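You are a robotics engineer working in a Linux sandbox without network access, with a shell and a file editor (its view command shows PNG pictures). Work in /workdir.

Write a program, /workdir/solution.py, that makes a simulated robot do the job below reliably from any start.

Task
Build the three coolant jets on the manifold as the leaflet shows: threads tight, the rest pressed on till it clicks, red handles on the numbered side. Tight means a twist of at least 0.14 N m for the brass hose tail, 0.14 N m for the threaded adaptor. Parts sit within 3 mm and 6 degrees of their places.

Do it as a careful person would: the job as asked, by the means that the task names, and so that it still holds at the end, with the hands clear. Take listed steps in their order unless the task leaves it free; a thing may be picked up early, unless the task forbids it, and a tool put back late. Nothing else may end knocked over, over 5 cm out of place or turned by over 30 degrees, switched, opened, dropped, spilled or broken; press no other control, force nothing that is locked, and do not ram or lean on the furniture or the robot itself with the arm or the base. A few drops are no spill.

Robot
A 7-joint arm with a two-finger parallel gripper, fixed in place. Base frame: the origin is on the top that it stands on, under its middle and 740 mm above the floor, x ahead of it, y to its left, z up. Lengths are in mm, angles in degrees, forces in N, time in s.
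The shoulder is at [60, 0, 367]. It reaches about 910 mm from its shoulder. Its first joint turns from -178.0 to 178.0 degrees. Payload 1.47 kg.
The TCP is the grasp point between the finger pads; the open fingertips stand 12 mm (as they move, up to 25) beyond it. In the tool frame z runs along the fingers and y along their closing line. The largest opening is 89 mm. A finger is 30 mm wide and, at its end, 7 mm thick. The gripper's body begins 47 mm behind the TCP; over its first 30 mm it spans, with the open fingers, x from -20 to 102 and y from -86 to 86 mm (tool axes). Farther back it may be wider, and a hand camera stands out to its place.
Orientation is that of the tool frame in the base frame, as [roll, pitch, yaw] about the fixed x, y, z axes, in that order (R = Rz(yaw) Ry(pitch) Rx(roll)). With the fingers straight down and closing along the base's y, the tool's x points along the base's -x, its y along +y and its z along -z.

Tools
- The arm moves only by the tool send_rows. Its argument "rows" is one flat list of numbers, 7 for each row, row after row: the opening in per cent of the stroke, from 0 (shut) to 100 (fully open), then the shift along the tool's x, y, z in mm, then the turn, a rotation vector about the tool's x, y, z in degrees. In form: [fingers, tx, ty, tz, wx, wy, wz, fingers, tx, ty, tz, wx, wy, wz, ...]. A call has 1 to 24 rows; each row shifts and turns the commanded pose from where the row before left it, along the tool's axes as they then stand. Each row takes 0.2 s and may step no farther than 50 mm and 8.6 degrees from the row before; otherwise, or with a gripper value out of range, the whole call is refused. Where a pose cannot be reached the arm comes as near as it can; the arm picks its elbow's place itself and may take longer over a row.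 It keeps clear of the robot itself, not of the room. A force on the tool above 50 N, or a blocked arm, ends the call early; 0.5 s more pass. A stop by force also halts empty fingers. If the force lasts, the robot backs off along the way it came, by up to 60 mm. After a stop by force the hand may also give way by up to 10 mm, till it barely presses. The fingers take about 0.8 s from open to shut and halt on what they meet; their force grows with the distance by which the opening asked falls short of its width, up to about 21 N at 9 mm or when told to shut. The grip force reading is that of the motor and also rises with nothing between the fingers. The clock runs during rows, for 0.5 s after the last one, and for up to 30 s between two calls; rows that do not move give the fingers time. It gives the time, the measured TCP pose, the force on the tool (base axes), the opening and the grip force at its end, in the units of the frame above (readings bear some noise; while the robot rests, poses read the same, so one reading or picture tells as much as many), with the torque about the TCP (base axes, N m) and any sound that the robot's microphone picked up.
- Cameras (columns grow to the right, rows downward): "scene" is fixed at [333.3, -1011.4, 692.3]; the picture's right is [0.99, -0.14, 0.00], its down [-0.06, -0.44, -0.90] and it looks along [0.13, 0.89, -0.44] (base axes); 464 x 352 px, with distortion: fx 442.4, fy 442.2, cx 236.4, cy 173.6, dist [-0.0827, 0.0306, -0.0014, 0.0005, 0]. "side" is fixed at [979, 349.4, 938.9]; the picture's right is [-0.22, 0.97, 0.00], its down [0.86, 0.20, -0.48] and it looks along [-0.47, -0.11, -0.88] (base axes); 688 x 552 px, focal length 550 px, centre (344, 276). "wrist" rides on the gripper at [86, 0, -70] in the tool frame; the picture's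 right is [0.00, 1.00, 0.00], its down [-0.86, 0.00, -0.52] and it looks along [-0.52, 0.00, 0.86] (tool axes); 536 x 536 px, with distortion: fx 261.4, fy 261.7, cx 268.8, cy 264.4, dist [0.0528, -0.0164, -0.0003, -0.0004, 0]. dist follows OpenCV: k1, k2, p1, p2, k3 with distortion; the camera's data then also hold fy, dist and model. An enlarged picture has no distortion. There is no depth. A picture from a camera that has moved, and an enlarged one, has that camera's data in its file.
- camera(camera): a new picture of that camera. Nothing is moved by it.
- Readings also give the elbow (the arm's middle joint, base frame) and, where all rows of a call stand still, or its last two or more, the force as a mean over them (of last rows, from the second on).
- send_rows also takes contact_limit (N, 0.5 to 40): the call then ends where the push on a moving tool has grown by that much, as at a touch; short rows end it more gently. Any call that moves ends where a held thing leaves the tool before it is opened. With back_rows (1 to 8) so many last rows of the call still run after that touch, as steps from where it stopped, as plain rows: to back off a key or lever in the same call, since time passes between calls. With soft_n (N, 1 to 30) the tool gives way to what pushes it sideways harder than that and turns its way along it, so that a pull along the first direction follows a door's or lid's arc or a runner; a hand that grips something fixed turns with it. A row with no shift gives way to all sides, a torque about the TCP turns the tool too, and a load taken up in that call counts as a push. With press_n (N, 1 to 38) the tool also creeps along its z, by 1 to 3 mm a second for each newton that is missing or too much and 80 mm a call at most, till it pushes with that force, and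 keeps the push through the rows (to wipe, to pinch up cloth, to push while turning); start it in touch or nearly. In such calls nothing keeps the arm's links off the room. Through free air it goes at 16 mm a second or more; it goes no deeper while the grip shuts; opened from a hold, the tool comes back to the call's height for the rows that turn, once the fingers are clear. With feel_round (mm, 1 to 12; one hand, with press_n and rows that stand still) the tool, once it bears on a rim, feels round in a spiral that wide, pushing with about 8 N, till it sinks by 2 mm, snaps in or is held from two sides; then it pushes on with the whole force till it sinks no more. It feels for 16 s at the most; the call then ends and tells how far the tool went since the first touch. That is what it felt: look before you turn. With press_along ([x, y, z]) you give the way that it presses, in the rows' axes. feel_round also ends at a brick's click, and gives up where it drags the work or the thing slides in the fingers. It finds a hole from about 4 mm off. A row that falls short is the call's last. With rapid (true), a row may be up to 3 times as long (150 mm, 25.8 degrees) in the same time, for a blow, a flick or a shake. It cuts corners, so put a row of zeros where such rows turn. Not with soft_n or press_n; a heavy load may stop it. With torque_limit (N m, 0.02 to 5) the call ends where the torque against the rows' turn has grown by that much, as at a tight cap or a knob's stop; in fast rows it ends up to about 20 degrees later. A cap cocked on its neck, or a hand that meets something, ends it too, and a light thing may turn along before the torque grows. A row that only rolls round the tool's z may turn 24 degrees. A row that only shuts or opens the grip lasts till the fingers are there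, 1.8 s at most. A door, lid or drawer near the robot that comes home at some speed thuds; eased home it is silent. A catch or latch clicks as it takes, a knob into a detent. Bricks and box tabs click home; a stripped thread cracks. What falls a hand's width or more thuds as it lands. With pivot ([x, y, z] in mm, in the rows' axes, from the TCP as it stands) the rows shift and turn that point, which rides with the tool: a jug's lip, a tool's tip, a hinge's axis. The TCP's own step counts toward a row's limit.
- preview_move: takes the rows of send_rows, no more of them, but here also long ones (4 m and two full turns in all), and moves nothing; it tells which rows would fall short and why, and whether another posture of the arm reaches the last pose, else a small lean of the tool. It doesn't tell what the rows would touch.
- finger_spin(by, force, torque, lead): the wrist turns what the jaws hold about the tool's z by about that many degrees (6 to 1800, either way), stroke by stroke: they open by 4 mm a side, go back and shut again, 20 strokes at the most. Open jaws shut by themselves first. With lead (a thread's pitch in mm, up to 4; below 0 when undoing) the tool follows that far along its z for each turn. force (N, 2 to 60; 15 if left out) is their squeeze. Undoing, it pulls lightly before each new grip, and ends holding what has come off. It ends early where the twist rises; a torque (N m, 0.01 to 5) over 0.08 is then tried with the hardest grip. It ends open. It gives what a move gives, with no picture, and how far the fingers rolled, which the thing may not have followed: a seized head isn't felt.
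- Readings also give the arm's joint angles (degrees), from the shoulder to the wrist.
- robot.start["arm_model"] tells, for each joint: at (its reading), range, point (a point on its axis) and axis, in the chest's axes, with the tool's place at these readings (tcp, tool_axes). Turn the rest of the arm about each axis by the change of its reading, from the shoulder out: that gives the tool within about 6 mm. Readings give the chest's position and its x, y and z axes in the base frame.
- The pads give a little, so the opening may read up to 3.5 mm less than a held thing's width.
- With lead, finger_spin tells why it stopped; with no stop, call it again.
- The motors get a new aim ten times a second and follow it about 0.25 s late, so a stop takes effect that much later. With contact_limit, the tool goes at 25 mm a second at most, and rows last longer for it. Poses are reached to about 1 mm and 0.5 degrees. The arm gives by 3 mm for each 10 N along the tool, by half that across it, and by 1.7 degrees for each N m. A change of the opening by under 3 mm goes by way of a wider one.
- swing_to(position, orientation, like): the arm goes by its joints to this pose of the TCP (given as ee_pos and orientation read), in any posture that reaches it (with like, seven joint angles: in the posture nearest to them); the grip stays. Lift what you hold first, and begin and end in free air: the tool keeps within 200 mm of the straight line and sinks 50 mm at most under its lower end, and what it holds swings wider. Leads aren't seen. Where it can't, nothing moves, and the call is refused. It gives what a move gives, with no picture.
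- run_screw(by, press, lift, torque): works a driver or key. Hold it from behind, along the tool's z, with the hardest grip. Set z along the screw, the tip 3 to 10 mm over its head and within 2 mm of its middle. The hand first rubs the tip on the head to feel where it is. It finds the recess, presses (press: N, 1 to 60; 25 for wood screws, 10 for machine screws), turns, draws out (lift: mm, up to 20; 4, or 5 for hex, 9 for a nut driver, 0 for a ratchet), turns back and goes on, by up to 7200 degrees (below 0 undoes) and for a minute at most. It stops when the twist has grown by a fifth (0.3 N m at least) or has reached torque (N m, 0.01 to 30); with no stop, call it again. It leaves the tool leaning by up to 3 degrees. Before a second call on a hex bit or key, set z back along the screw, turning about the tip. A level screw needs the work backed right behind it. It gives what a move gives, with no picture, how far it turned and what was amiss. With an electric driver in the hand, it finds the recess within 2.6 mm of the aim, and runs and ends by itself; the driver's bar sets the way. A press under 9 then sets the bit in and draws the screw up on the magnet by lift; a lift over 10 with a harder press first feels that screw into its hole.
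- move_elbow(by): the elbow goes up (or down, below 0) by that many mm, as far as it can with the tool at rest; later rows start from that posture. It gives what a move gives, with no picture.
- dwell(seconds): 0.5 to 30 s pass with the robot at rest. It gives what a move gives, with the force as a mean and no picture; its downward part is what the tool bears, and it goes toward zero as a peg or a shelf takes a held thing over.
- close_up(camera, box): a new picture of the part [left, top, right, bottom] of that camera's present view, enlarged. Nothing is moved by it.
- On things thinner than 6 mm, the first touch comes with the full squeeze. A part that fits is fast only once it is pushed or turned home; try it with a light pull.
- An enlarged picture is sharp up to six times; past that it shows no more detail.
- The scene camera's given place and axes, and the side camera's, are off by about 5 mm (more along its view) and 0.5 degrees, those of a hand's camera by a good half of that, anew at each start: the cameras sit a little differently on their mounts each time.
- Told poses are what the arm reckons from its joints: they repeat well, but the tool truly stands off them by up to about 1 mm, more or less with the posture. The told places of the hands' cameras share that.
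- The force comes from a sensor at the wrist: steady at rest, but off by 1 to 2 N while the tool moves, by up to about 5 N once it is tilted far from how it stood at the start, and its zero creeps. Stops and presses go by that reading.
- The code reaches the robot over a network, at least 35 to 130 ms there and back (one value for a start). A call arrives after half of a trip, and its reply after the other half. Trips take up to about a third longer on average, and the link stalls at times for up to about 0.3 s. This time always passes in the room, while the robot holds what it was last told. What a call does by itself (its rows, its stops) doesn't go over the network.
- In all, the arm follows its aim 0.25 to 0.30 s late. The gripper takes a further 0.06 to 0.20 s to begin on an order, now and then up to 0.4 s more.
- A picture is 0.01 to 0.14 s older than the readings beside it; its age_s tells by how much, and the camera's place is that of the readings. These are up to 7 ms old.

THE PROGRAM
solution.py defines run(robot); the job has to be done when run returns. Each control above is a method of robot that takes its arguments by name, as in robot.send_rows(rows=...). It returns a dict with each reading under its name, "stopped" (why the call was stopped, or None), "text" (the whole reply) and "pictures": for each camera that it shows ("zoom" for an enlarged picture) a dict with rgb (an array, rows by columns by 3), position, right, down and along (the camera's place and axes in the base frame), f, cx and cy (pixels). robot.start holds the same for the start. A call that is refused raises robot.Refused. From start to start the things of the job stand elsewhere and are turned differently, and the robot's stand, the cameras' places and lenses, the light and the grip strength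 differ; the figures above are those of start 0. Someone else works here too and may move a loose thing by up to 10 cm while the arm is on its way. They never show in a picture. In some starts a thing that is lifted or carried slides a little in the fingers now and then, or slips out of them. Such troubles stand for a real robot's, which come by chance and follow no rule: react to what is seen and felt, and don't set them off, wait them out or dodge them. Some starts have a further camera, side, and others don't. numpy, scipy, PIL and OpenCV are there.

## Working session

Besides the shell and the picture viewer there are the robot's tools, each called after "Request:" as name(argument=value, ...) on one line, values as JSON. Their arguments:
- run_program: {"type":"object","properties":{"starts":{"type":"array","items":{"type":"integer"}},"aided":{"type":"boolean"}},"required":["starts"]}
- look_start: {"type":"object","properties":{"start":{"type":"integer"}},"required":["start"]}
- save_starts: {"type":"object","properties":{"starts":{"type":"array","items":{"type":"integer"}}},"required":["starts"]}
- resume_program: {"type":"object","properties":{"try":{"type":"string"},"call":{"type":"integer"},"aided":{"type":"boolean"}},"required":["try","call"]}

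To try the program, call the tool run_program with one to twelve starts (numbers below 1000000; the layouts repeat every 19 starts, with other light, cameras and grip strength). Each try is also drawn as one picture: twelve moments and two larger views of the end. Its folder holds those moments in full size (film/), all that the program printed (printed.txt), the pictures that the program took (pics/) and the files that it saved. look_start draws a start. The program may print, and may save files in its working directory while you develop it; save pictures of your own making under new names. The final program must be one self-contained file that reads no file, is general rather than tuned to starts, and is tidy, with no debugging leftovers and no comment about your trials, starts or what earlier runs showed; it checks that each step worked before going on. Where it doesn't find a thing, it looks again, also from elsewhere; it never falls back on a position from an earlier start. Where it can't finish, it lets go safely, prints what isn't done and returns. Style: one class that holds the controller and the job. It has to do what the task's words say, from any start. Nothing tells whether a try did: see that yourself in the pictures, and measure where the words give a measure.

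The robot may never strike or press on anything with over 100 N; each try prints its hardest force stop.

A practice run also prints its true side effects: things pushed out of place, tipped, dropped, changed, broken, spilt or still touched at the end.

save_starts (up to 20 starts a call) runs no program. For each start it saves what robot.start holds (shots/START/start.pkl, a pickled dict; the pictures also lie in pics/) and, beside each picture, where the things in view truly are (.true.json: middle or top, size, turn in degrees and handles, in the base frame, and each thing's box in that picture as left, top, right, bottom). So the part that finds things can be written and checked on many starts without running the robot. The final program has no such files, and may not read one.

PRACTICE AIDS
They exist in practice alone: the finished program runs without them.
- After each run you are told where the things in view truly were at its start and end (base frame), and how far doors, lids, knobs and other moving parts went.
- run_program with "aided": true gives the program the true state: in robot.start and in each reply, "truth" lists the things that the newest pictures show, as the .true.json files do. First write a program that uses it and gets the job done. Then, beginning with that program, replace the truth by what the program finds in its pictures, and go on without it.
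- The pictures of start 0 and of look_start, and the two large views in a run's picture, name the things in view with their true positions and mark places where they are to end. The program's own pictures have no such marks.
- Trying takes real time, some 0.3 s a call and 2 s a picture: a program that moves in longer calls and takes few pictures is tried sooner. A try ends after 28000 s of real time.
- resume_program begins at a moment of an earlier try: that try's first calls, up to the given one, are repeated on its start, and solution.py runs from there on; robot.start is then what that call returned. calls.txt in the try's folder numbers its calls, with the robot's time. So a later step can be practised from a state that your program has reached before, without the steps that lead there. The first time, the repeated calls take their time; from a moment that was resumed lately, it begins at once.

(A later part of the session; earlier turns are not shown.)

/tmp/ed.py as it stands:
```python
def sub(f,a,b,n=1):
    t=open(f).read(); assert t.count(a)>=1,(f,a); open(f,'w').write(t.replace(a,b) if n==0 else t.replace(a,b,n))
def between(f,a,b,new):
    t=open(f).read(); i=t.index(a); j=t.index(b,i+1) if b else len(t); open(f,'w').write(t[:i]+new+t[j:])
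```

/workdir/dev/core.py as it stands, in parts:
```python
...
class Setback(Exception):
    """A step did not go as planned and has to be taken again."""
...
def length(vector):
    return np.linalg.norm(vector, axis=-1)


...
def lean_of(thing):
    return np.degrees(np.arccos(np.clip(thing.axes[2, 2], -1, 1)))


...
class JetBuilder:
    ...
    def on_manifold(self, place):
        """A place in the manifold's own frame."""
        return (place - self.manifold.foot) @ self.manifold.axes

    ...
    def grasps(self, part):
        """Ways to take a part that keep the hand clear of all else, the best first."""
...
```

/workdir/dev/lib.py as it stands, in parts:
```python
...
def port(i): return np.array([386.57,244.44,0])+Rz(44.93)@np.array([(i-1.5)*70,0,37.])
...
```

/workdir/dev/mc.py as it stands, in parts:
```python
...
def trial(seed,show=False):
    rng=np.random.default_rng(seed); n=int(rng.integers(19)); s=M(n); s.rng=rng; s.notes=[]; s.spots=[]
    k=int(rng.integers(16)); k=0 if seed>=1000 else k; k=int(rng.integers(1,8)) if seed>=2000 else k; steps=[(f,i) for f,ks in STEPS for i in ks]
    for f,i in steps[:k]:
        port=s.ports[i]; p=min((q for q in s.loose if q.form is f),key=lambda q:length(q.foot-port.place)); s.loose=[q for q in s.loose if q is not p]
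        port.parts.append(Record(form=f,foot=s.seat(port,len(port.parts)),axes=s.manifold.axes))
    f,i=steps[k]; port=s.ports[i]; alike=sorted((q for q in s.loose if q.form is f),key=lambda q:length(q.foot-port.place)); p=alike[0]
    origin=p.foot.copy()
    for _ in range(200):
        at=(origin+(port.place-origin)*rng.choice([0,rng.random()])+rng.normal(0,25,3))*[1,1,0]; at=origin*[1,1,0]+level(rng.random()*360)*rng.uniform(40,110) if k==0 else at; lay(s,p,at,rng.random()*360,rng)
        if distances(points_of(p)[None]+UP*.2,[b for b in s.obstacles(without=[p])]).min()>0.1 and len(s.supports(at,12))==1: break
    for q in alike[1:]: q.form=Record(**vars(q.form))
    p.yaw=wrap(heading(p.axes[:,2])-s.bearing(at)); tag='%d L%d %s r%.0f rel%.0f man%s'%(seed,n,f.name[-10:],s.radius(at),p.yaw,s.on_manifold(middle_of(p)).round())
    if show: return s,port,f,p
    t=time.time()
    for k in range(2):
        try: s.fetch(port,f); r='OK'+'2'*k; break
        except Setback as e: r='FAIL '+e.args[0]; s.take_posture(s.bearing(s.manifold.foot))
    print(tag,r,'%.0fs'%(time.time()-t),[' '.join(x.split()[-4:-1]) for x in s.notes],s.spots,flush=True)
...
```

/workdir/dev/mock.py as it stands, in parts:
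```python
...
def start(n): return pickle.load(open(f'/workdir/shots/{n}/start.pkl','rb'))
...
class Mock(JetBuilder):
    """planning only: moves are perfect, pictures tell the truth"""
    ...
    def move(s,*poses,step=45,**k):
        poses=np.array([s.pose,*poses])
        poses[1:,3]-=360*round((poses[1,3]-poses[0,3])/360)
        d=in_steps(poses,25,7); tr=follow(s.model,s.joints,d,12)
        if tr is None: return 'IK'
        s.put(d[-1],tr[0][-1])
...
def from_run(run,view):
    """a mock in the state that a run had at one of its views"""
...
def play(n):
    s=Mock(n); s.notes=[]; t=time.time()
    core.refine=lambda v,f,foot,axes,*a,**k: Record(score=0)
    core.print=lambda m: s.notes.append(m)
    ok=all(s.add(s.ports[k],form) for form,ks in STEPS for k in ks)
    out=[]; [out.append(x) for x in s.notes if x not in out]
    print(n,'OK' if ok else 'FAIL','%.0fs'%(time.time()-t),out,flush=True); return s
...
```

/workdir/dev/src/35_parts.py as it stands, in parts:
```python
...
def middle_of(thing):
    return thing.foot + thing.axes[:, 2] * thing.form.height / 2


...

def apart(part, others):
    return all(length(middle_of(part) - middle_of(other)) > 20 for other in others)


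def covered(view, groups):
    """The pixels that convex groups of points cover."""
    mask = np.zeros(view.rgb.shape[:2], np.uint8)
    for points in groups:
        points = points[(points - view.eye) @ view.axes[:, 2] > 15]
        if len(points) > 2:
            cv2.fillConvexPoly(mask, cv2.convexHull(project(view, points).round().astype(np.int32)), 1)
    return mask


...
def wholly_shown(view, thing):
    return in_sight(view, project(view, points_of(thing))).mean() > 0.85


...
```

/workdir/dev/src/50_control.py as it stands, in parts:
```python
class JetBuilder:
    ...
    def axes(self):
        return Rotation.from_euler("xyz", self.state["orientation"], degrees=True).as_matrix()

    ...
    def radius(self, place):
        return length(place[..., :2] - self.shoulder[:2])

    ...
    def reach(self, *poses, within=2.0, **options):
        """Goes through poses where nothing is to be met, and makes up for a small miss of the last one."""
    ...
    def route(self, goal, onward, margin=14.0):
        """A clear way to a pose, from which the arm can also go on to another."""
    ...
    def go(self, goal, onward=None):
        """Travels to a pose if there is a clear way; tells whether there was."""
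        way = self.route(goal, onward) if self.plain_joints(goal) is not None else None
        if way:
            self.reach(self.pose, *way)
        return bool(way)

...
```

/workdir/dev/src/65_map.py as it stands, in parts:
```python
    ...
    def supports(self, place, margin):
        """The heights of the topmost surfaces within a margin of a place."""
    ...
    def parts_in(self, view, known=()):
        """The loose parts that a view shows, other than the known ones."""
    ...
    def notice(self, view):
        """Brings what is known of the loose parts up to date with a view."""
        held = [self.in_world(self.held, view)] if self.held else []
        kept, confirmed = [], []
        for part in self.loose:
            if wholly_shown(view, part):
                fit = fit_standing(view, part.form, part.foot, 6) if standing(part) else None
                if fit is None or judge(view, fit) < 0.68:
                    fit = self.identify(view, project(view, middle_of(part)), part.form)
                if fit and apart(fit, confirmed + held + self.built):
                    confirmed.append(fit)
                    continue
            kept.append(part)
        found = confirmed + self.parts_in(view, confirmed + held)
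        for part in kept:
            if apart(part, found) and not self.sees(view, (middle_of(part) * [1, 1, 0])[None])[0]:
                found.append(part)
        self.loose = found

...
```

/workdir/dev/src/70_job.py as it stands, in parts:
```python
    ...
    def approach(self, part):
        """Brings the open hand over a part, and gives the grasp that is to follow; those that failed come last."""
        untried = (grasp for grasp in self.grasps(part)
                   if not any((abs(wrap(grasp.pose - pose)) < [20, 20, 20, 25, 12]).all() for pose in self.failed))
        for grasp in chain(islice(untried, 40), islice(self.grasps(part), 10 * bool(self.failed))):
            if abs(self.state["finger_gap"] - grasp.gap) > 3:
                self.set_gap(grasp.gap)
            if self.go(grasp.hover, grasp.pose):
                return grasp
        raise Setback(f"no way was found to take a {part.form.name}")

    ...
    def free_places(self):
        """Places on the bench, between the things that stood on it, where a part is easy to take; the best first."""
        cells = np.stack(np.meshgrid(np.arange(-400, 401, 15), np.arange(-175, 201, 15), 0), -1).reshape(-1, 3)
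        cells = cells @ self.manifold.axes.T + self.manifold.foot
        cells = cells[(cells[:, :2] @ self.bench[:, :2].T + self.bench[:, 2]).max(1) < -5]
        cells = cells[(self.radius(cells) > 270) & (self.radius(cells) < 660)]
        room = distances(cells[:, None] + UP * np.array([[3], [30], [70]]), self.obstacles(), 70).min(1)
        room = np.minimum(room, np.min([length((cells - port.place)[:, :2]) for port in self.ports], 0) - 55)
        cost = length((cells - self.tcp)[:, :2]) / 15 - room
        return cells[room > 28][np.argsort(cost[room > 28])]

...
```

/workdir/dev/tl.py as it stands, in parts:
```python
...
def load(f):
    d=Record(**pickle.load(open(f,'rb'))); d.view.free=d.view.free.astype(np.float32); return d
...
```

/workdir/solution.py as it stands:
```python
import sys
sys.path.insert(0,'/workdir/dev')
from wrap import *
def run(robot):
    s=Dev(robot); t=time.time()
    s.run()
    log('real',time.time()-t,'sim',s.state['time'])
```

```bash
cd /workdir/dev; sed -n 60,115p ../runs/032_start126/log.txt | cut -c1-220; cat > t_126.py <<'E'
from mock import *
s,d=from_run('032_start126',60)
for p in s.loose: print(p.form.name,p.foot,round(lean_of(p)),round(s.radius(p.foot)),s.on_manifold(p.foot))
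p=[p for p in s.loose if p.form is GREY][0]
t=time.time()
for g in islice(s.grasps(p),20): print(g.pose,g.hover,g.grip.tilt,g.cost,s.route(g.hover,g.pose) is not None,time.time()-t)
print(time.time()-t)
E
python t_126.py; grep "long grey" -A3 ../runs/031_start107/log.txt | cut -c1-200
```

```text
 held v42 0.69 moved [-0.4  0.1  1. ] J [105, 2, -45, 159, 3, 32, -2] err [-1.  -1.6 -1.1] yaw 149/149.0 tilt 0.2/0
 put #311 [201.1 237.    0. ]
    swing_to [113.  -5. -54. 137.  -5.  58.   4.] -> [ 36. -21.  -1. 139.   0.  53.  -0.] [14.0, -33.9, 659.2] t 869.8
 pick v43 #322 [200.9 237.5   0. ] 0.74 err [-0.3 -0.5  0.2] yaw 149/149.0 tilt 0.0/0 | pose [239.   0.] gt 0 direct gap 22.8 foot [-0.7 -0.1 40.3]
 held v44 0.74 moved [0.  0.2 0.5] J [39, 18, -1, 130, 1, 31, 82] err [-1.   0.7 -1. ] yaw 45/45.0 tilt 0.5/0
   #334 send_r [423.9, 283.1, 91.3] [-1.4, -0.5, 3.1] 22.8 ['heard: snap']
  push True 9 peak [1.6 3.3] at [-0.6  0.1 -0.5] left [-0.5 -0.7  3. ]
 top v45 #338 (array([0.1, 0.1, 0.5]), 'err [-0.1  0.7  0.7] yaw 46/45.0 tilt 0.2/0')
== long grey hose piece 1 #338 t=902 real=2216
 pick v46 #347 [340.6  -7.    0. ] 0.77 err [-0.4 -0.   0.2] yaw 0/-71.0 tilt 0.0/0 | pose [180.   0.] gt 0 direct gap 26.0 foot [ 0. -0. 44.]
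 held v47 0.86 moved [-0.1  0.2  0.5] J [31, -11, 4, 158, 2, 33, 78] err [-0.1  0.6 -0.1] yaw -45/-115.0 tilt 0.2/0
   #361 send_r [325.3, 184.3, 134.2] [-0.6, 0.9, 2.4] 26.0 ['heard: snap']
  push True 9 peak [0.9 2.9] at [ 0.  -0.  -0.3] left [-0.5  0.5  2.9]
 top v48 #365 (array([-0. , -0. ,  0.6]), 'err [ 0.2 -0.1  0.9] yaw -0/-115.0 tilt 0.2/0')
== long grey hose piece 2 #365 t=937 real=2255
 pick v49 #373 [215.  -62.3  -0. ] 0.82 err [-1.  -0.3  0.2] yaw 0/31.0 tilt 0.0/0 | pose [150. -24.] gt -24 RELAY gap 25.5 foot [17.7  0.1 38.9]
 held v50 0.71 moved [0.8 0.  0.5] J [27, 12, -31, 146, 9, 48, -6] err [-1.7  0.5 -0.7] yaw 24/55.0 tilt 2.0/0
 put #380 [339.5 -28.    0. ]
    swing_to [ 25.   5. -31. 121.   2.  80.  -2.] -> [ 36. -21.  -0. 138.  -0.  53.   0.] [14.9, -33.8, 659.0] t 979.8
 pick v51 #391 [340.6 -28.    0. ] 0.78 err [-0.4  0.   0.2] yaw 0/55.0 tilt 0.0/0 | pose [180.   0.] gt 0 direct gap 25.5 foot [ 0.4  0.  43.5]
 held v52 0.80 moved [0.1 0.2 0.2] J [34, 2, 3, 145, 0, 34, 82] err [0.4 0.  0.1] yaw -45/10.0 tilt 0.1/0
   #404 send_r [374.3, 234.1, 133.6] [-0.8, 0.5, 2.2] 25.5 ['heard: snap']
  push True 9 peak [0.6 2.4] at [-0.  -0.3 -0.2] left [-0.5  0.3  2.1]
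 top v53 #408 (array([0. , 0. , 0.3]), 'err [-0.2  0.5  0.6] yaw -0/10.0 tilt 0.2/0')
== long grey hose piece 3 #408 t=1012 real=2362
>>> Trying again, as no way was found to take a long grey hose piece.
    swing_to [ 33. -10.   4. 139.   1.  50.  81.] -> [ 37. -21.  -1. 139.   0.  52.  -0.] [14.0, -35.1, 659.2] t 1021.9
search v54..53 loose 8 lacking []
>>> Trying again, as no way was found to take a long grey hose piece.
search v55..54 loose 8 lacking []
>>> Trying again, as no way was found to take a long grey hose piece.
search v56..55 loose 8 lacking []
>>> Trying again, as no way was found to take a long grey hose piece.
    swing_to [ 35. -25.   1. 145.  -0.  47.   0.] -> [ 35. -22.   0. 139.   0.  52.  -0.] [11.9, -33.0, 659.1] t 1068.2
search v56..55 loose 8 lacking []
>>> Trying again, as no way was found to take a long grey hose piece.
search v57..56 loose 8 lacking []
>>> Trying again, as no way was found to take a long grey hose piece.
search v58..57 loose 8 lacking []
>>> Trying again, as no way was found to take a long grey hose piece.
    swing_to [ 34. -25.   1. 146.   1.  46.  -1.] -> [ 34. -21.   2. 139.   1.  52.  -1.] [11.0, -30.9, 659.0] t 1112.2
search v58..57 loose 8 lacking []
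>>> Trying again, as no way was found to take a long grey hose piece.
search v59..58 loose 8 lacking []
>>> Trying again, as no way was found to take a long grey hose piece.
search v60..59 loose 8 lacking []
>>> Trying again, as no way was found to take a long grey hose piece.
    swing_to [ 36. -25.   0. 146.   0.  46.  -0.] -> [ 36. -21.   0. 139.   0.  52.  -0.] [13.1, -34.1, 659.0] t 1150.2
search v60..59 loose 8 lacking []
>>> Trying again, as no way was found to take a long grey hose piece.
search v61..60 loose 8 lacking []
>>> Trying again, as no way was found to take a long grey hose piece.
>>> Not done: the long grey hose piece at port 3, and all that follows.
real 2690.661577939987 sim 1172.4
short green hose piece [533.7 257.9   0. ] 0 539 [164.6 -95.3   0. ]
yellow nozzle [528.4 348.1  -0. ] 0 584 [224.7 -27.7  -0. ]
yellow nozzle [444.7  47.2   0. ] 0 388 [ -47.4 -181.1    0. ]
long grey hose piece [ 152.6 -138.2   27.2] 112 166 [-385.  -105.6   27.2]
yellow nozzle [619.2 332.1   0. ] 0 650 [ 277.5 -103.2    0. ]
long grey hose piece [ 151.2 -139.8    0. ] 0 167 [-387.1 -105.7    0. ]
short green hose piece [717.1 391.4   0. ] 0 765 [ 388.6 -130.7    0. ]
short green hose piece [420.  523.6   0. ] 0 635 [272.2 173.    0. ]
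0.7752487659454346
== long grey hose piece 1 #364 t=819 real=1165
 pick v55 #373 [341.2  -7.1   0. ] 0.71 err [ 0.2 -0.1  0.2] yaw 0/-71.0 tilt 0.0/0 | pose [180.   0.] gt 0 direct gap 25.9 foot [-0.4 -0.  43.8]
 held v56 0.77 moved [ 0.5 -0.2 -0.6] J [33, -11, 2, 158, 0, 33, 79] err [ 0.9 -0.2  0.3] yaw -45/-116.0 tilt 0.4/0
   #387 send_r [325.8, 183.8, 134.2] [0.2, -2.1, 2.8] 25.9 ['heard: snap']
--
== long grey hose piece 2 #391 t=853 real=1204
 pick v58 #399 [215.9 -62.3   0. ] 0.71 err [-0.1  0.7  0.3] yaw 0/31.0 tilt 0.0/0 | pose [150. -24.] gt -24 RELAY gap 25.5 foot [19.8  0.1 42.6]
 held v59 0.59 moved [ 0.2 -0.4 -0.3] J [30, 12, -35, 146, 10, 49, -8] err [-0.2 -0.1  0.4] yaw 24/56.0 tilt 0.3/0
   #404 send_r [339.2, -28.4, 47.0] [-0.7, -0.3, 0.3] 25.5 ['TOUCH']
--
== long grey hose piece 3 #433 t=926 real=1296
 pick v63 #441 [ 150.6 -140.4    0. ] 0.67 err [ 0.6 -0.4  0.2] yaw 0/-17.0 tilt 0.0/0 | pose [105. -12.] gt -12 RELAY gap 25.5 foot [ 3.7  0.1 46. ]
 held v64 0.59 moved [-0.4 -0.3  0.2] J [82, 31, -80, 153, 47, 46, -34] err [1.1 0.  0.3] yaw 69/52.0 tilt 1.5/0
   #446 send_r [344.6, -28.8, 46.1] [0.1, 0.3, 0.3] 25.5 ['TOUCH']
```

```bash
cd /workdir/dev; cat > t_126.py <<'E'
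from mock import *
prev=None
for n in range(1,61):
    d=load('/workdir/runs/032_start126/v%03d.pkl'%n)
    L=[(p.foot.round().tolist(),round(lean_of(p)),round(p.score,2) if hasattr(p,'score') else None) for p in d.loose if length(p.foot[:2]-[152,-138])<60]
    if L!=prev: print(n,L)
    prev=L
E
python t_126.py; cat t_v.py
```

```text
1 []
12 [([151.0, -140.0, 0.0], 0, 0.83)]
51 [([153.0, -138.0, 27.0], 112, 0.72), ([151.0, -140.0, 0.0], 0, 0.83)]
# show views with known loose (cyan), truth centres (red) : t_v.py run n n n
from t_b import *
run=sys.argv[1]; ims=[]
for n in map(int,sys.argv[2:]):
    d=load('/workdir/runs/%s/v%03d.pkl'%(run,n)); v=d.view; im=base(v)
    for p in d.loose:
        p.form=FORMS[p.form]
        if (p.foot-v.eye)@v.axes[:,2]>30 and in_sight(v,project(v,middle_of(p))[None])[0]: draw(v,p,im,(255,255,0),4)
    for t in d.truth or []:
        if t['name'] in FORMS: cv2.circle(im,tuple(project(v,np.array(t['centre'],float)).astype(int).tolist()),3,(0,0,255),-1)
    cv2.putText(im,'v%d #%d'%(n,d.call),(5,20),0,.7,(0,255,0),2); ims.append(im)
    y=heading(v.tool[:,1])-90; print(n,'tcp',v.tcp,'yaw %.0f tilt %.0f'%(y,np.degrees(np.arctan2(-v.tool[:,2]@level(y),-v.tool[2,2]))),'target',d.target,'gap',d.gap)
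mont(ims,min(len(ims),4 if len(ims)>6 else 3),400 if len(ims)>6 else 480)
```

```bash
cd /workdir/dev; python t_v.py 032_start126 49 50 51
```

```text
49 tcp [215.2 -61.6 104.8] yaw -210 tilt -24 target [216.62 -61.61  26.25] gap 41.6
50 tcp [339.3 -27.4 104.6] yaw -186 tilt -24 target [339.5  -28.13  45.  ] gap 25.5
51 tcp [338.7 -28.4 104.5] yaw -186 tilt -0 target [339.5  -27.97  26.25] gap 41.2
```

View /workdir/m1.png

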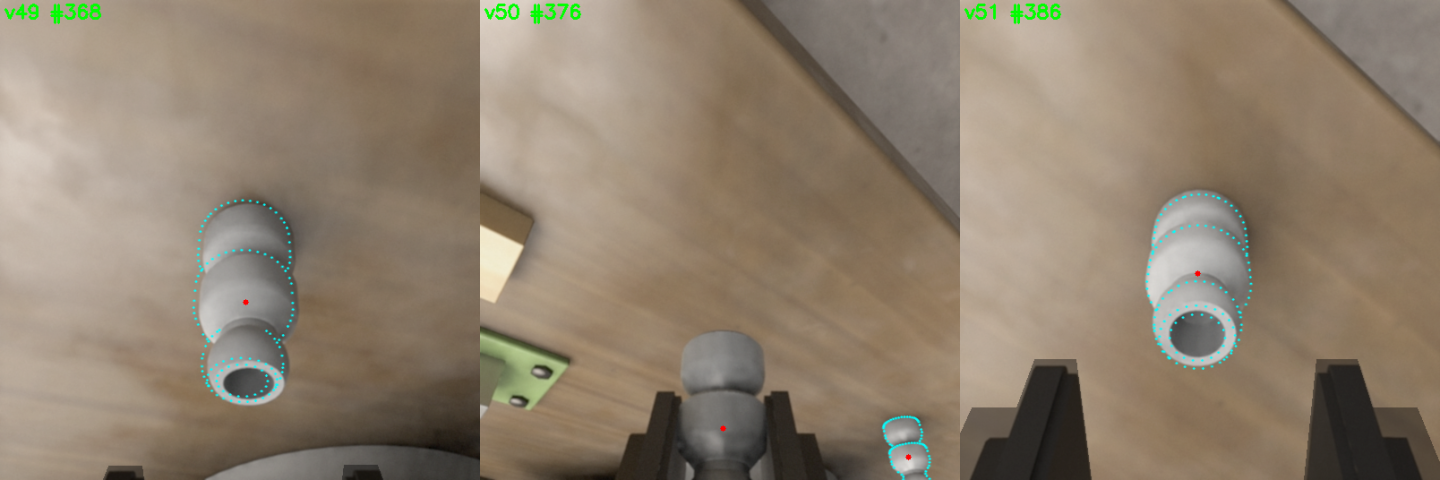

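```bash
cd /workdir/dev; cat /tmp/ed.py; sed -n 1,200p ../runs/032_start109/log.txt | sed -n '/green hose piece 1/,$p' | cut -c1-230 | head -70
```

```text
def sub(f,a,b,n=1):
    t=open(f).read(); assert t.count(a)>=1,(f,a); open(f,'w').write(t.replace(a,b) if n==0 else t.replace(a,b,n))
def between(f,a,b,new):
    t=open(f).read(); i=t.index(a); j=t.index(b,i+1) if b else len(t); open(f,'w').write(t[:i]+new+t[j:])
== short green hose piece 1 #409 t=991 real=2202
    swing_to [  18.   21.  -46.  108.   18.   58. -125.] -> [-26. -21.  -2. 139.  -1.  52.   0.] [7.2, 22.9, 658.8] t 996.8
 pick v53 #420 [ 522.8 -369.2    0. ] 0.85 err [-0.2 -0.2  0. ] yaw 0/153.0 tilt 0.0/0 | pose [150.   0.] gt 0 direct gap 24.8 foot [-0.2 -0.  26.8]
 held v54 0.88 moved [ 0.2  0.1 -0.5] J [-18, 0, -12, 141, 0, 39, 60] err [-0.4 -0.1  0.3] yaw -60/92.0 tilt 0.9/0
   #433 send_r [409.6, -199.7, 157.8] [2.0, -0.6, 2.3] 24.8 ['heard: snap']
  push True 9 peak [2.1 3.2] at [ 0.1 -0.8  0.4] left [ 0.4 -0.3  3.2]
 top v55 #437 (array([-0.2,  0.1,  0.3]), 'err [-0.2  0.3  0.3] yaw -0/92.0 tilt 0.5/0')
== short green hose piece 2 #437 t=1034 real=2267
 pick v56 #445 [ 720.8 -249.3    0. ] 0.85 err [-0.2  0.7  0. ] yaw 0/159.0 tilt 0.0/0 | pose [150.   0.] gt 0 direct gap 25.6 foot [-0.2 -0.  27.2]
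 held v57 0.88 moved [ 0.2  0.2 -0.6] J [-14, 10, -12, 128, 3, 42, 62] err [-0.6 -0.1  0.9] yaw -60/99.0 tilt 0.9/0
   #457 send_r [479.9, -199.4, 158.1] [-0.2, -1.0, 2.9] 25.6 ['heard: snap']
  push True 9 peak [1.7 2.8] at [ 0.  -0.1  0.5] left [-0.3 -1.7  2.8]
 top v58 #461 (array([-0.2,  0.1,  0.1]), 'err [-0.2  0.3  0.1] yaw -0/99.0 tilt 0.5/0')
== short green hose piece 3 #461 t=1070 real=2310
 pick v59 #469 [ 784.3 -125.1    0. ] 0.82 err [ 0.3 -0.1  0. ] yaw 0/89.0 tilt 0.0/0 | pose [165.  12.] gt 12 RELAY gap 25.2 foot [-12.3  -0.   27.5]
 held v60 0.79 moved [ 0.5  0.1 -0.8] J [-13, 47, 7, 93, -10, 28, 6] err [ 0.6 -0.2  1. ] yaw 9/99.0 tilt 0.6/0
   #474 send_r [711.1, -75.1, 29.6] [-0.1, 0.6, 1.3] 24.8 ['TOUCH']
 put #476 [705.3 -74.5   0. ]
 pick v61 #484 [704.4 -74.2   0. ] 0.82 err [-0.6  0.8  0. ] yaw 0/99.0 tilt 0.0/0 | pose [180.   0.] gt 0 direct gap 25.6 foot [-0.4  0.1 26.5]
   #486 send_r [552.2, -197.0, 194.4] [0.6, 0.6, 0.2] 0.0 ['heard: thud', 'stopped in row 20: the held thing left the tool']
>>> Trying again, as the short green hose piece slipped out of the fingers.
 top v63 #493 False
>>> Trying again, as the short green hose piece did not stay in its place.
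    swing_to [-21.  12.  -1. 106.   1.  62.  -4.] -> [-27. -21.  -1. 139.  -0.  53.   0.] [8.8, 25.0, 659.0] t 1152.6
search v64..64 loose 4 lacking []
 pick v65 #509 [672.1 -36.   13.5] 0.76 err [-0.4  0.  -0.1] yaw -129/41.0 tilt 95.7/98 | pose [131.1   5.7] gt -90 RELAY gap 26.0 foot [ 4.8 -0.  17.7]
 held v66 0.64 moved [-0.7 -0.   0.1] J [-3, 51, -3, 83, -5, 43, 65] err [-0.5 -0.  -0.5] yaw -144/22.0 tilt 97.0/100
 put #516 [711.1 -88.9  14.4]
 pick v67 #525 [710.7 -90.3  13.7] 0.82 err [-0.2  0.4 -0.4] yaw -145/22.0 tilt 97.6/98 | pose [291.8  -7.6] gt 90.0 RELAY gap 26.0 foot [-16.9  -0.   22.1]
   #528 send_r [606.5, -309.8, 106.1] [-1.1, 1.1, -1.7] 0.0 ['heard: thud, thud, thud', 'stopped in row 10: the held thing left the tool']
>>> Trying again, as the short green hose piece slipped out of the fingers.
    swing_to [ -72.   58.   41.   65.   30.   85. -111.] -> [-27. -21.  -0. 139.  -0.  52.   0.] [8.1, 25.9, 659.0] t 1239.5
search v69..95 loose 3 lacking ['short green hose piece']
search v96..125 loose 3 lacking ['short green hose piece']
>>> Not done: the short green hose piece at port 3, and all that follows.
real 3579.4659354686737 sim 1964.2
```

```bash
cd /workdir/runs; ls | tr '\n' ' '; echo; for d in 02[5-9]_* 03*; do [ -f $d/log.txt ] && awk -v d=$d '/ pick v/{if(f){print "      next pick", $4,$5,$6, "..", $0 ~ /RELAY/ ? "RELAY":"" ; f=0} last=$0} /left the tool/{print d, substr($0,1,150); print "      from", substr(last,1,50); f=1}' $d/log.txt; done | cut -c1-190
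```

```text
002_start0 003_start8 004_start0 005_start0 006_start0 007_start0 008_start0 009_start0 010_start0 010_start13 011_start20 011_start21 011_start23 011_start26 011_start27 011_start30 011_start31 011_start32 011_start34 011_start36 012_start0 013_start0 014_start0 014_start27 015_start27 016_start38 016_start49 016_start50 016_start51 017_start50 018_start50 019_start50 020_start60 021_start65 022_start65 023_start65 024_start65 025_start65 026_start96 027_start96 028_start96 029_start100 029_start101 029_start97 029_start99 030_start101 030_start102 030_start104 030_start97 031_start103 031_start105 031_start106 031_start107 031_start108 031_start97 031_start98 031_start99 032_start109 032_start110 032_start111 032_start112 032_start113 032_start114 032_start115 032_start119 032_start120 032_start122 032_start126 032_start127 
031_start103    #89 send_r [610.4, 312.6, 51.4] [-1.3, -0.7, -2.4] 0.0 ['stopped in row 3: the held thing left the tool']
      from 
031_start103    #106 send_r [610.7, 314.9, 63.5] [0.6, 0.8, 2.0] 0.0 ['stopped in row 3: the held thing left the tool']
      from 
031_start103    #138 send_r [608.5, 309.8, 60.5] [-0.3, -0.1, 0.2] 0.0 ['stopped in row 3: the held thing left the tool']
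      from 
      next pick [598.5 275. 13.9] .. RELAY
031_start106    #53 send_r [292.5, -134.5, 99.5] [-0.2, -0.3, -0.2] 0.0 ['stopped in row 10: the held thing left the tool']
      from  pick v13 #51 [ 213.2 -189.8    0. ] 0.84 err [0.2
      next pick [ 231.3 -151. .. RELAY
031_start99    #483 send_r [498.0, -147.3, 170.8] [0.4, 0.3, 0.2] 0.0 ['heard: thud', 'stopped in row 20: the held thing left the tool']
      from  pick v61 #481 [353.5 -24.8   0. ] 0.82 err [0.5 0
      next pick [ 459.7 -129.2 .. RELAY
031_start99    #577 send_r [514.0, -164.5, 195.2] [0.5, 0.5, 0.0] 0.0 ['heard: thud', 'stopped in row 14: the held thing left the tool']
      from  pick v73 #575 [ 696.6 -189.3    0. ] 0.88 err [-0
      next pick [ 624.4 -209.2 .. 
032_start109    #486 send_r [552.2, -197.0, 194.4] [0.6, 0.6, 0.2] 0.0 ['heard: thud', 'stopped in row 20: the held thing left the tool']
      from  pick v61 #484 [704.4 -74.2   0. ] 0.82 err [-0.6 
      next pick [672.1 -36. 13.5] .. RELAY
032_start109    #528 send_r [606.5, -309.8, 106.1] [-1.1, 1.1, -1.7] 0.0 ['heard: thud, thud, thud', 'stopped in row 10: the held thing left the tool']
      from  pick v67 #525 [710.7 -90.3  13.7] 0.82 err [-0.2 
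032_start112    #39 send_r [341.9, -182.7, 99.2] [0.5, -0.2, 0.1] 0.0 ['stopped in row 6: the held thing left the tool']
      from 
      next pick [ 345.6 -179.8 .. 
```

```bash
cd /workdir/dev; cat > /tmp/e1.py <<'E'
import sys; sys.path.insert(0,'/tmp')
from ed import *
f='src/35_parts.py'
between(f,'def apart(part, others):','def covered(','''def core_of(thing):
    return thing.foot + np.outer(np.linspace(0.2, 0.8, 5) * thing.form.height, thing.axes[:, 2])


def apart(part, others):
    """Whether a part has a place of its own beside others."""
    return all(length(middle_of(part) - middle_of(other)) > 20
               and length(core_of(part)[:, None] - core_of(other)).min() > 12 for other in others)


''')
f='src/65_map.py'
sub(f,'''        found = confirmed + self.parts_in(view, confirmed + held)
''','''        cut_off = [part for part in kept if not wholly_shown(view, part)]
        found = confirmed + self.parts_in(view, confirmed + held + cut_off)
''')
f='src/70_job.py'
sub(f,'''raise Setback(f"no way was found to take a {part.form.name}")''','''raise Setback(f"no way was found to take a {part.form.name}", part.foot)''')
sub(f,'''        cost = length((cells - self.tcp)[:, :2]) / 15 - room
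''','''        near_edge = np.maximum(-self.on_manifold(cells)[:, 1] - 60, 0)
        cost = length((cells - self.tcp)[:, :2]) / 15 + near_edge / 4 - room
''')
f='src/50_control.py'
sub(f,'''            self.reach(self.pose, *way)
''','''            self.reach(self.pose, *way, step=28 if self.held else 42)
''')
E
python /tmp/e1.py; sh build.sh; cat build.sh; python - <<'E'
t=open('/workdir/dev/mc.py').read()
t=t.replace("k=int(rng.integers(1,8)) if seed>=2000 else k;","k=int(rng.integers(1,8)) if seed>=2000 else k; k=int(rng.integers(16)) if seed>=3000 else k;")
t=t.replace("if k==0 else at; lay","if k==0 else at; at=(port.place+rng.normal(0,50,3))*[1,1,0] if seed>=3000 else at; lay")
t=t.replace("len(s.supports(at,12))==1: break","len(s.supports(at,12 if seed<3000 else 2))==1: break")
open('/workdir/dev/mc.py','w').write(t)
E
(python mc.py 3000:3040 > /tmp/mc_a.txt 2>&1 &) ; timeout 560 python mc.py 3040:3080 > /tmp/mc_b.txt 2>&1; cat /tmp/mc_a.txt /tmp/mc_b.txt | cut -c1-170 | grep -v " OK "; cat /tmp/mc_[ab].txt | wc -l
```

```text
cd /workdir; cat dev/src/*.py > dev/core.py; python3 -m py_compile dev/core.py
3001 L6 low nozzle r447 rel-48 man[ 49. -58.   9.] FAIL no way was found to take a yellow nozzle 1s ['', ''] []
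3003 L18 low nozzle r455 rel-5 man[ 31. -62.   9.] FAIL no way was found to take a yellow nozzle 1s ['', ''] []
3004 L6 low nozzle r455 rel-32 man[73. -2. 45.] FAIL no way was found to take a yellow nozzle 2s ['', ''] []
3008 L15 low nozzle r520 rel46 man[112. -49.   9.] FAIL no way was found to take a yellow nozzle 1s ['', ''] []
3017 L4 low nozzle r414 rel156 man[55. 14. 45.] FAIL no way was found to take a yellow nozzle 2s ['', ''] []
3021 L10  hose tail r426 rel66 man[-41. -40.  14.] FAIL no way was found to take a brass hose tail 1s ['', ''] []
3046 L6 hose piece r443 rel129 man[64. 13. 49.] FAIL no way was found to take a long grey hose piece 5s ['', ''] []
3057 L3 lant valve r443 rel14 man[-37. -59.  12.] FAIL no way was found to take a coolant valve 1s ['', ''] []
3060 L3 hose piece r511 rel-49 man[ 69. -12.  48.] FAIL no way was found to take a short green hose piece 4s ['', ''] []
3063 L13 low nozzle r387 rel-139 man[  1. -14.  45.] FAIL no way was found to take a yellow nozzle 2s ['', ''] []
80
```

```bash
cd /workdir/dev; grep -n "cut_off\|near_edge\|step=28\|def core_of" core.py; cp core.py ../solution.py; python -c "import ast;ast.parse(open('/workdir/solution.py').read())"; (python mock.py 0 1 2 3 4 5 6 7 8 9 > /tmp/mk_a.txt 2>&1 &); timeout 500 python mock.py 10 11 12 13 14 15 16 17 18 > /tmp/mk_b.txt 2>&1; sleep 20; cat /tmp/mk_[ab].txt | cut -c1-200
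```

```text
423:def core_of(thing):
1018:            self.reach(self.pose, *way, step=28 if self.held else 42)
1257:        cut_off = [part for part in kept if not wholly_shown(view, part)]
1258:        found = confirmed + self.parts_in(view, confirmed + held + cut_off)
1436:        near_edge = np.maximum(-self.on_manifold(cells)[:, 1] - 60, 0)
1437:        cost = length((cells - self.tcp)[:, :2]) / 15 + near_edge / 4 - room
0 OK 8s ['adaptor r165 gt-24 t-24 0s', 'adaptor r786 gt24 t24 0s', 't valve r196 gt-12 t-12 1s', 'POSTURE', 'e piece r223 gt12 t12 1s', 'e piece r147 gt-24 t-24 2s', 'e piece r735 gt12 t12 0s', ' nozz
1 OK 4s ['POSTURE', 'adaptor r724 gt12 t12 0s', 't valve r202 gt-12 t-12 0s', 'Trying again, as the hand was stopped: IK.', ' nozzle r731 gt12 t12 0s']
2 FAIL 4s ['POSTURE', 'Trying again, as the hand was stopped: IK.']
3 OK 3s ['POSTURE', ' nozzle r730 gt12 t12 0s', ' nozzle r758 gt12 t12 0s']
4 OK 7s ['se tail r217 gt-12 t-12 0s', 'POSTURE', 'adaptor r189 gt-12 t-12 0s', 'adaptor r175 gt-12 t-12 0s', 't valve r195 gt-12 t-12 3s', 'e piece r205 gt-12 t-12 1s']
5 OK 5s ['POSTURE', 't valve r202 gt-12 t-12 0s', 'e piece r733 gt12 t12 0s', 'e piece r815 gt34 t34 1s', ' nozzle r723 gt12 t12 0s']
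6 OK 7s ['POSTURE', 'adaptor r211 gt-12 t-12 0s', 't valve r165 gt-12 t-12 1s', 'e piece r213 gt-12 t-12 1s', 'e piece r221 gt12 t12 0s', 'e piece r814 gt34 t34 1s', ' nozzle r778 gt24 t24 1s']
7 OK 5s ['se tail r475 gt0 t0 0s', 'POSTURE', 'adaptor r760 gt12 t12 0s', 't valve r194 gt-12 t-12 0s', 'e piece r220 gt-12 t-12 0s', 'e piece r780 gt24 t24 1s', ' nozzle r748 gt12 t12 0s']
8 OK 8s ['se tail r603 gt90 t-7 0s', 'se tail r629 gt70 t-27 0s', 'POSTURE', 'e piece r752 gt12 t12 0s', ' nozzle r747 gt12 t12 0s', ' nozzle r796 gt24 t24 1s']
9 OK 4s ['POSTURE', 'e piece r153 gt-24 t-24 1s']
10 OK 6s ['POSTURE', 'adaptor r728 gt12 t12 0s', 't valve r217 gt-12 t-12 0s', 'e piece r227 gt12 t12 1s', 'e piece r741 gt12 t12 0s', ' nozzle r787 gt24 t24 1s', ' nozzle r783 gt24 t24 1s']
11 OK 7s ['POSTURE', 'adaptor r759 gt12 t12 0s', 't valve r142 gt-24 t-24 3s', 'e piece r186 gt-12 t-12 1s', ' nozzle r818 gt34 t34 1s']
12 OK 10s ['POSTURE', 'adaptor r189 gt-12 t-12 0s', 't valve r227 gt12 t12 1s', 't valve r149 gt-24 t-24 2s', 'e piece r168 gt-24 t-24 1s', 'e piece r166 gt-12 t-12 1s', 'e piece r765 gt24 t24 1s']
13 OK 7s ['adaptor r226 gt-12 t-12 0s', 'POSTURE', 't valve r771 gt24 t24 1s', 'e piece r223 gt12 t12 1s', 'e piece r123 gt-24 t-24 1s', ' nozzle r177 gt-24 t-24 1s', ' nozzle r103 gt-34 t-34 1s']
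14 OK 4s ['POSTURE', 't valve r213 gt-12 t-12 0s', 'e piece r735 gt12 t12 0s', ' nozzle r722 gt12 t12 0s']
15 OK 6s ['POSTURE', 'adaptor r484 gt24 t24 0s', 'Trying again, as the hand was stopped: IK.', 'e piece r167 gt-24 t-24 1s', ' nozzle r761 gt24 t24 1s', ' nozzle r813 gt34 t34 1s']
16 OK 5s ['POSTURE', 't valve r222 gt12 t12 0s', 'e piece r218 gt-12 t-12 1s', 'e piece r737 gt12 t12 0s', ' nozzle r779 gt24 t24 1s', ' nozzle r759 gt12 t12 1s']
17 OK 10s ['POSTURE', 't valve r174 gt-24 t-24 1s', 't valve r179 gt-12 t-12 2s', 'e piece r212 gt-12 t-12 1s', 'e piece r156 gt-24 t-24 1s', 'e piece r187 gt-12 t-12 0s', 'e piece r762 gt24 t24 1s', 
18 OK 9s ['adaptor r830 gt34 t34 0s', 't valve r182 gt-24 t-24 1s', 'POSTURE', 't valve r206 gt-12 t-12 0s', 'e piece r141 gt-24 t-24 1s', 'e piece r812 gt34 t34 1s']
```

```bash
cd /workdir/dev; cat > /tmp/t2.py <<'E'
import sys; sys.path.insert(0,'/workdir/dev')
from mock import *
import traceback
mv=Mock.move; cnt=[0]
def move(s,*poses,**k):
    r=mv(s,*poses,**k)
    if r and cnt[0]<2:
        cnt[0]+=1; print('IK fail from',s.pose,s.joints,'to',np.array(poses),s.held and s.held.form.name,[f.name for f in traceback.extract_stack()][-7:-1])
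    return r
Mock.move=move
for n in (2,1,15): cnt[0]=0; play(n)
E
python /tmp/t2.py | cut -c1-400
```

```text
IK fail from [ 166.1 -167.3   99.4   64.   -12. ] [-42.3 -12.6 -24.1 176.8  10.7  22.7  40.2] to [[ 166.1 -167.3   99.4   64.   -12. ]
 [ 166.1 -167.3  105.4   64.   -12. ]] None ['pick', 'pick', 'approach', 'approach', 'go', 'reach']
IK fail from [ 166.1 -167.3   99.4   64.   -12. ] [-42.3 -12.6 -24.1 176.8  10.7  22.7  40.2] to [[ 166.1 -167.3   99.4   64.   -12. ]
 [ 166.1 -167.3  105.4   64.   -12. ]] None ['pick', 'pick', 'approach', 'approach', 'go', 'reach']
2 FAIL 4s ['POSTURE', 'Trying again, as the hand was stopped: IK.']
IK fail from [ 230.9 -181.    40.8  -34.    -0. ] [-47.6  15.4   5.1 169.8  14.8  -5.3 156.7] to [[ 230.9 -181.   102.8  -34.     0. ]] coolant valve ['<genexpr>', 'add', 'fetch', 'pick', 'pick', 'reach']
1 OK 4s ['POSTURE', 'adaptor r724 gt12 t12 0s', 't valve r202 gt-12 t-12 0s', 'Trying again, as the hand was stopped: IK.', ' nozzle r731 gt12 t12 0s']
IK fail from [344.5 -11.5  40.8 343.   -0. ] [ -31.    19.9   14.4  158.1  -62.2    5.5 -118.3] to [[344.5 -11.5 102.8 -17.    0. ]] coolant valve ['<genexpr>', 'add', 'fetch', 'pick', 'pick', 'reach']
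15 OK 6s ['POSTURE', 'adaptor r484 gt24 t24 0s', 'Trying again, as the hand was stopped: IK.', 'e piece r167 gt-24 t-24 1s', ' nozzle r761 gt24 t24 1s', ' nozzle r813 gt34 t34 1s']
```

```bash
cd /workdir/dev; sed -i 's/tr=follow(s.model,s.joints,d,12)/tr=follow(s.model,s.joints,d,12,slack=4)/' mock.py; python /tmp/t2.py | cut -c1-400; python - <<'E'
import pickle
print(pickle.load(open('/workdir/shots/2/start.pkl','rb'))['arm_model']['range'])
E
grep -n "valve 1" -A12 ../runs/031_start97/log.txt | cut -c1-200 | head -50
```

```text
2 OK 4s ['POSTURE', 't valve r192 gt-12 t-12 1s']
1 OK 4s ['POSTURE', 'adaptor r724 gt12 t12 0s', 't valve r202 gt-12 t-12 0s', ' nozzle r731 gt12 t12 0s']
15 OK 6s ['POSTURE', 'adaptor r484 gt24 t24 0s', 'e piece r167 gt-24 t-24 1s', ' nozzle r761 gt24 t24 1s', ' nozzle r813 gt34 t34 1s']
[[-175.0, 175.0], [-116.0, 118.0], [-175.0, 175.0], [-3.0, 181.0], [-175.0, 175.0], [-95.0, 178.0], [-175.0, 175.0]]
46:== coolant valve 1 #236 t=507 real=663
47- pick v30 #244 [ 276.1 -355.5    0. ] 0.82 err [0.5 0.3 0.2] yaw 24/21.0 tilt 0.0/0 | pose [113.6   0. ] gt 0 direct gap 22.8 foot [-0.6  0.  41.3]
48- held v31 0.77 moved [ 0.3  0.  -0.6] J [-6, 11, -23, 142, 10, 28, 53] err [ 0.4 -0.1  0.4] yaw -2/-3.0 tilt 0.9/0
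49-   #256 send_r [410.3, -200.7, 92.4] [-0.2, -1.2, 3.0] 22.8 ['heard: snap']
50-  push True 9 peak [1.5 3.7] at [ 0.  -0.9  0.6] left [-0.7 -0.3  3.7]
51- top v32 #260 (array([-0.3,  0. ,  0.1]), 'err [0.  0.2 0.3] yaw -0/0.0 tilt 0.3/0')
52-== coolant valve 2 #260 t=539 real=692
53- pick v34 #272 [ 170.  -157.5    0. ] 0.8 err [-1.  -0.7  0.2] yaw 121/124.0 tilt 0.0/0 | pose [210.7 -24. ] gt -24 RELAY gap 22.8 foot [18.9 -0.1 41.1]
54- held v35 0.73 moved [-0.1 -0.1  0.5] J [-20, 13, -39, 147, 11, 48, -8] err [-0.4  1.3 -0.1] yaw 32/32.0 tilt 0.6/0
55- put #279 [ 195.5 -240.1    0. ]
56-    swing_to [-20.   9. -42. 126.   5.  71.  -4.] -> [-27. -21.  -0. 139.  -0.  53.   0.] [8.8, 24.9, 659.0] t 593.5
57- pick v36 #291 [ 195.4 -240.6    0. ] 0.81 err [-0.7  0.4  0.2] yaw 33/33.0 tilt 0.0/0 | pose [122.9   0. ] gt 0 direct gap 22.8 foot [-0.1  0.1 41. ]
58- held v37 0.77 moved [ 0.5  0.  -0.4] J [-24, 19, -1, 130, 0, 31, 64] err [0.3 0.4 0.4] yaw -1/0.0 tilt 0.3/0
```

```bash
cd /workdir; sh dev/build.sh; cp dev/core.py solution.py; cp solution.py dev/pure_v1.py; wc -l solution.py
```

```text
1798 solution.py
```

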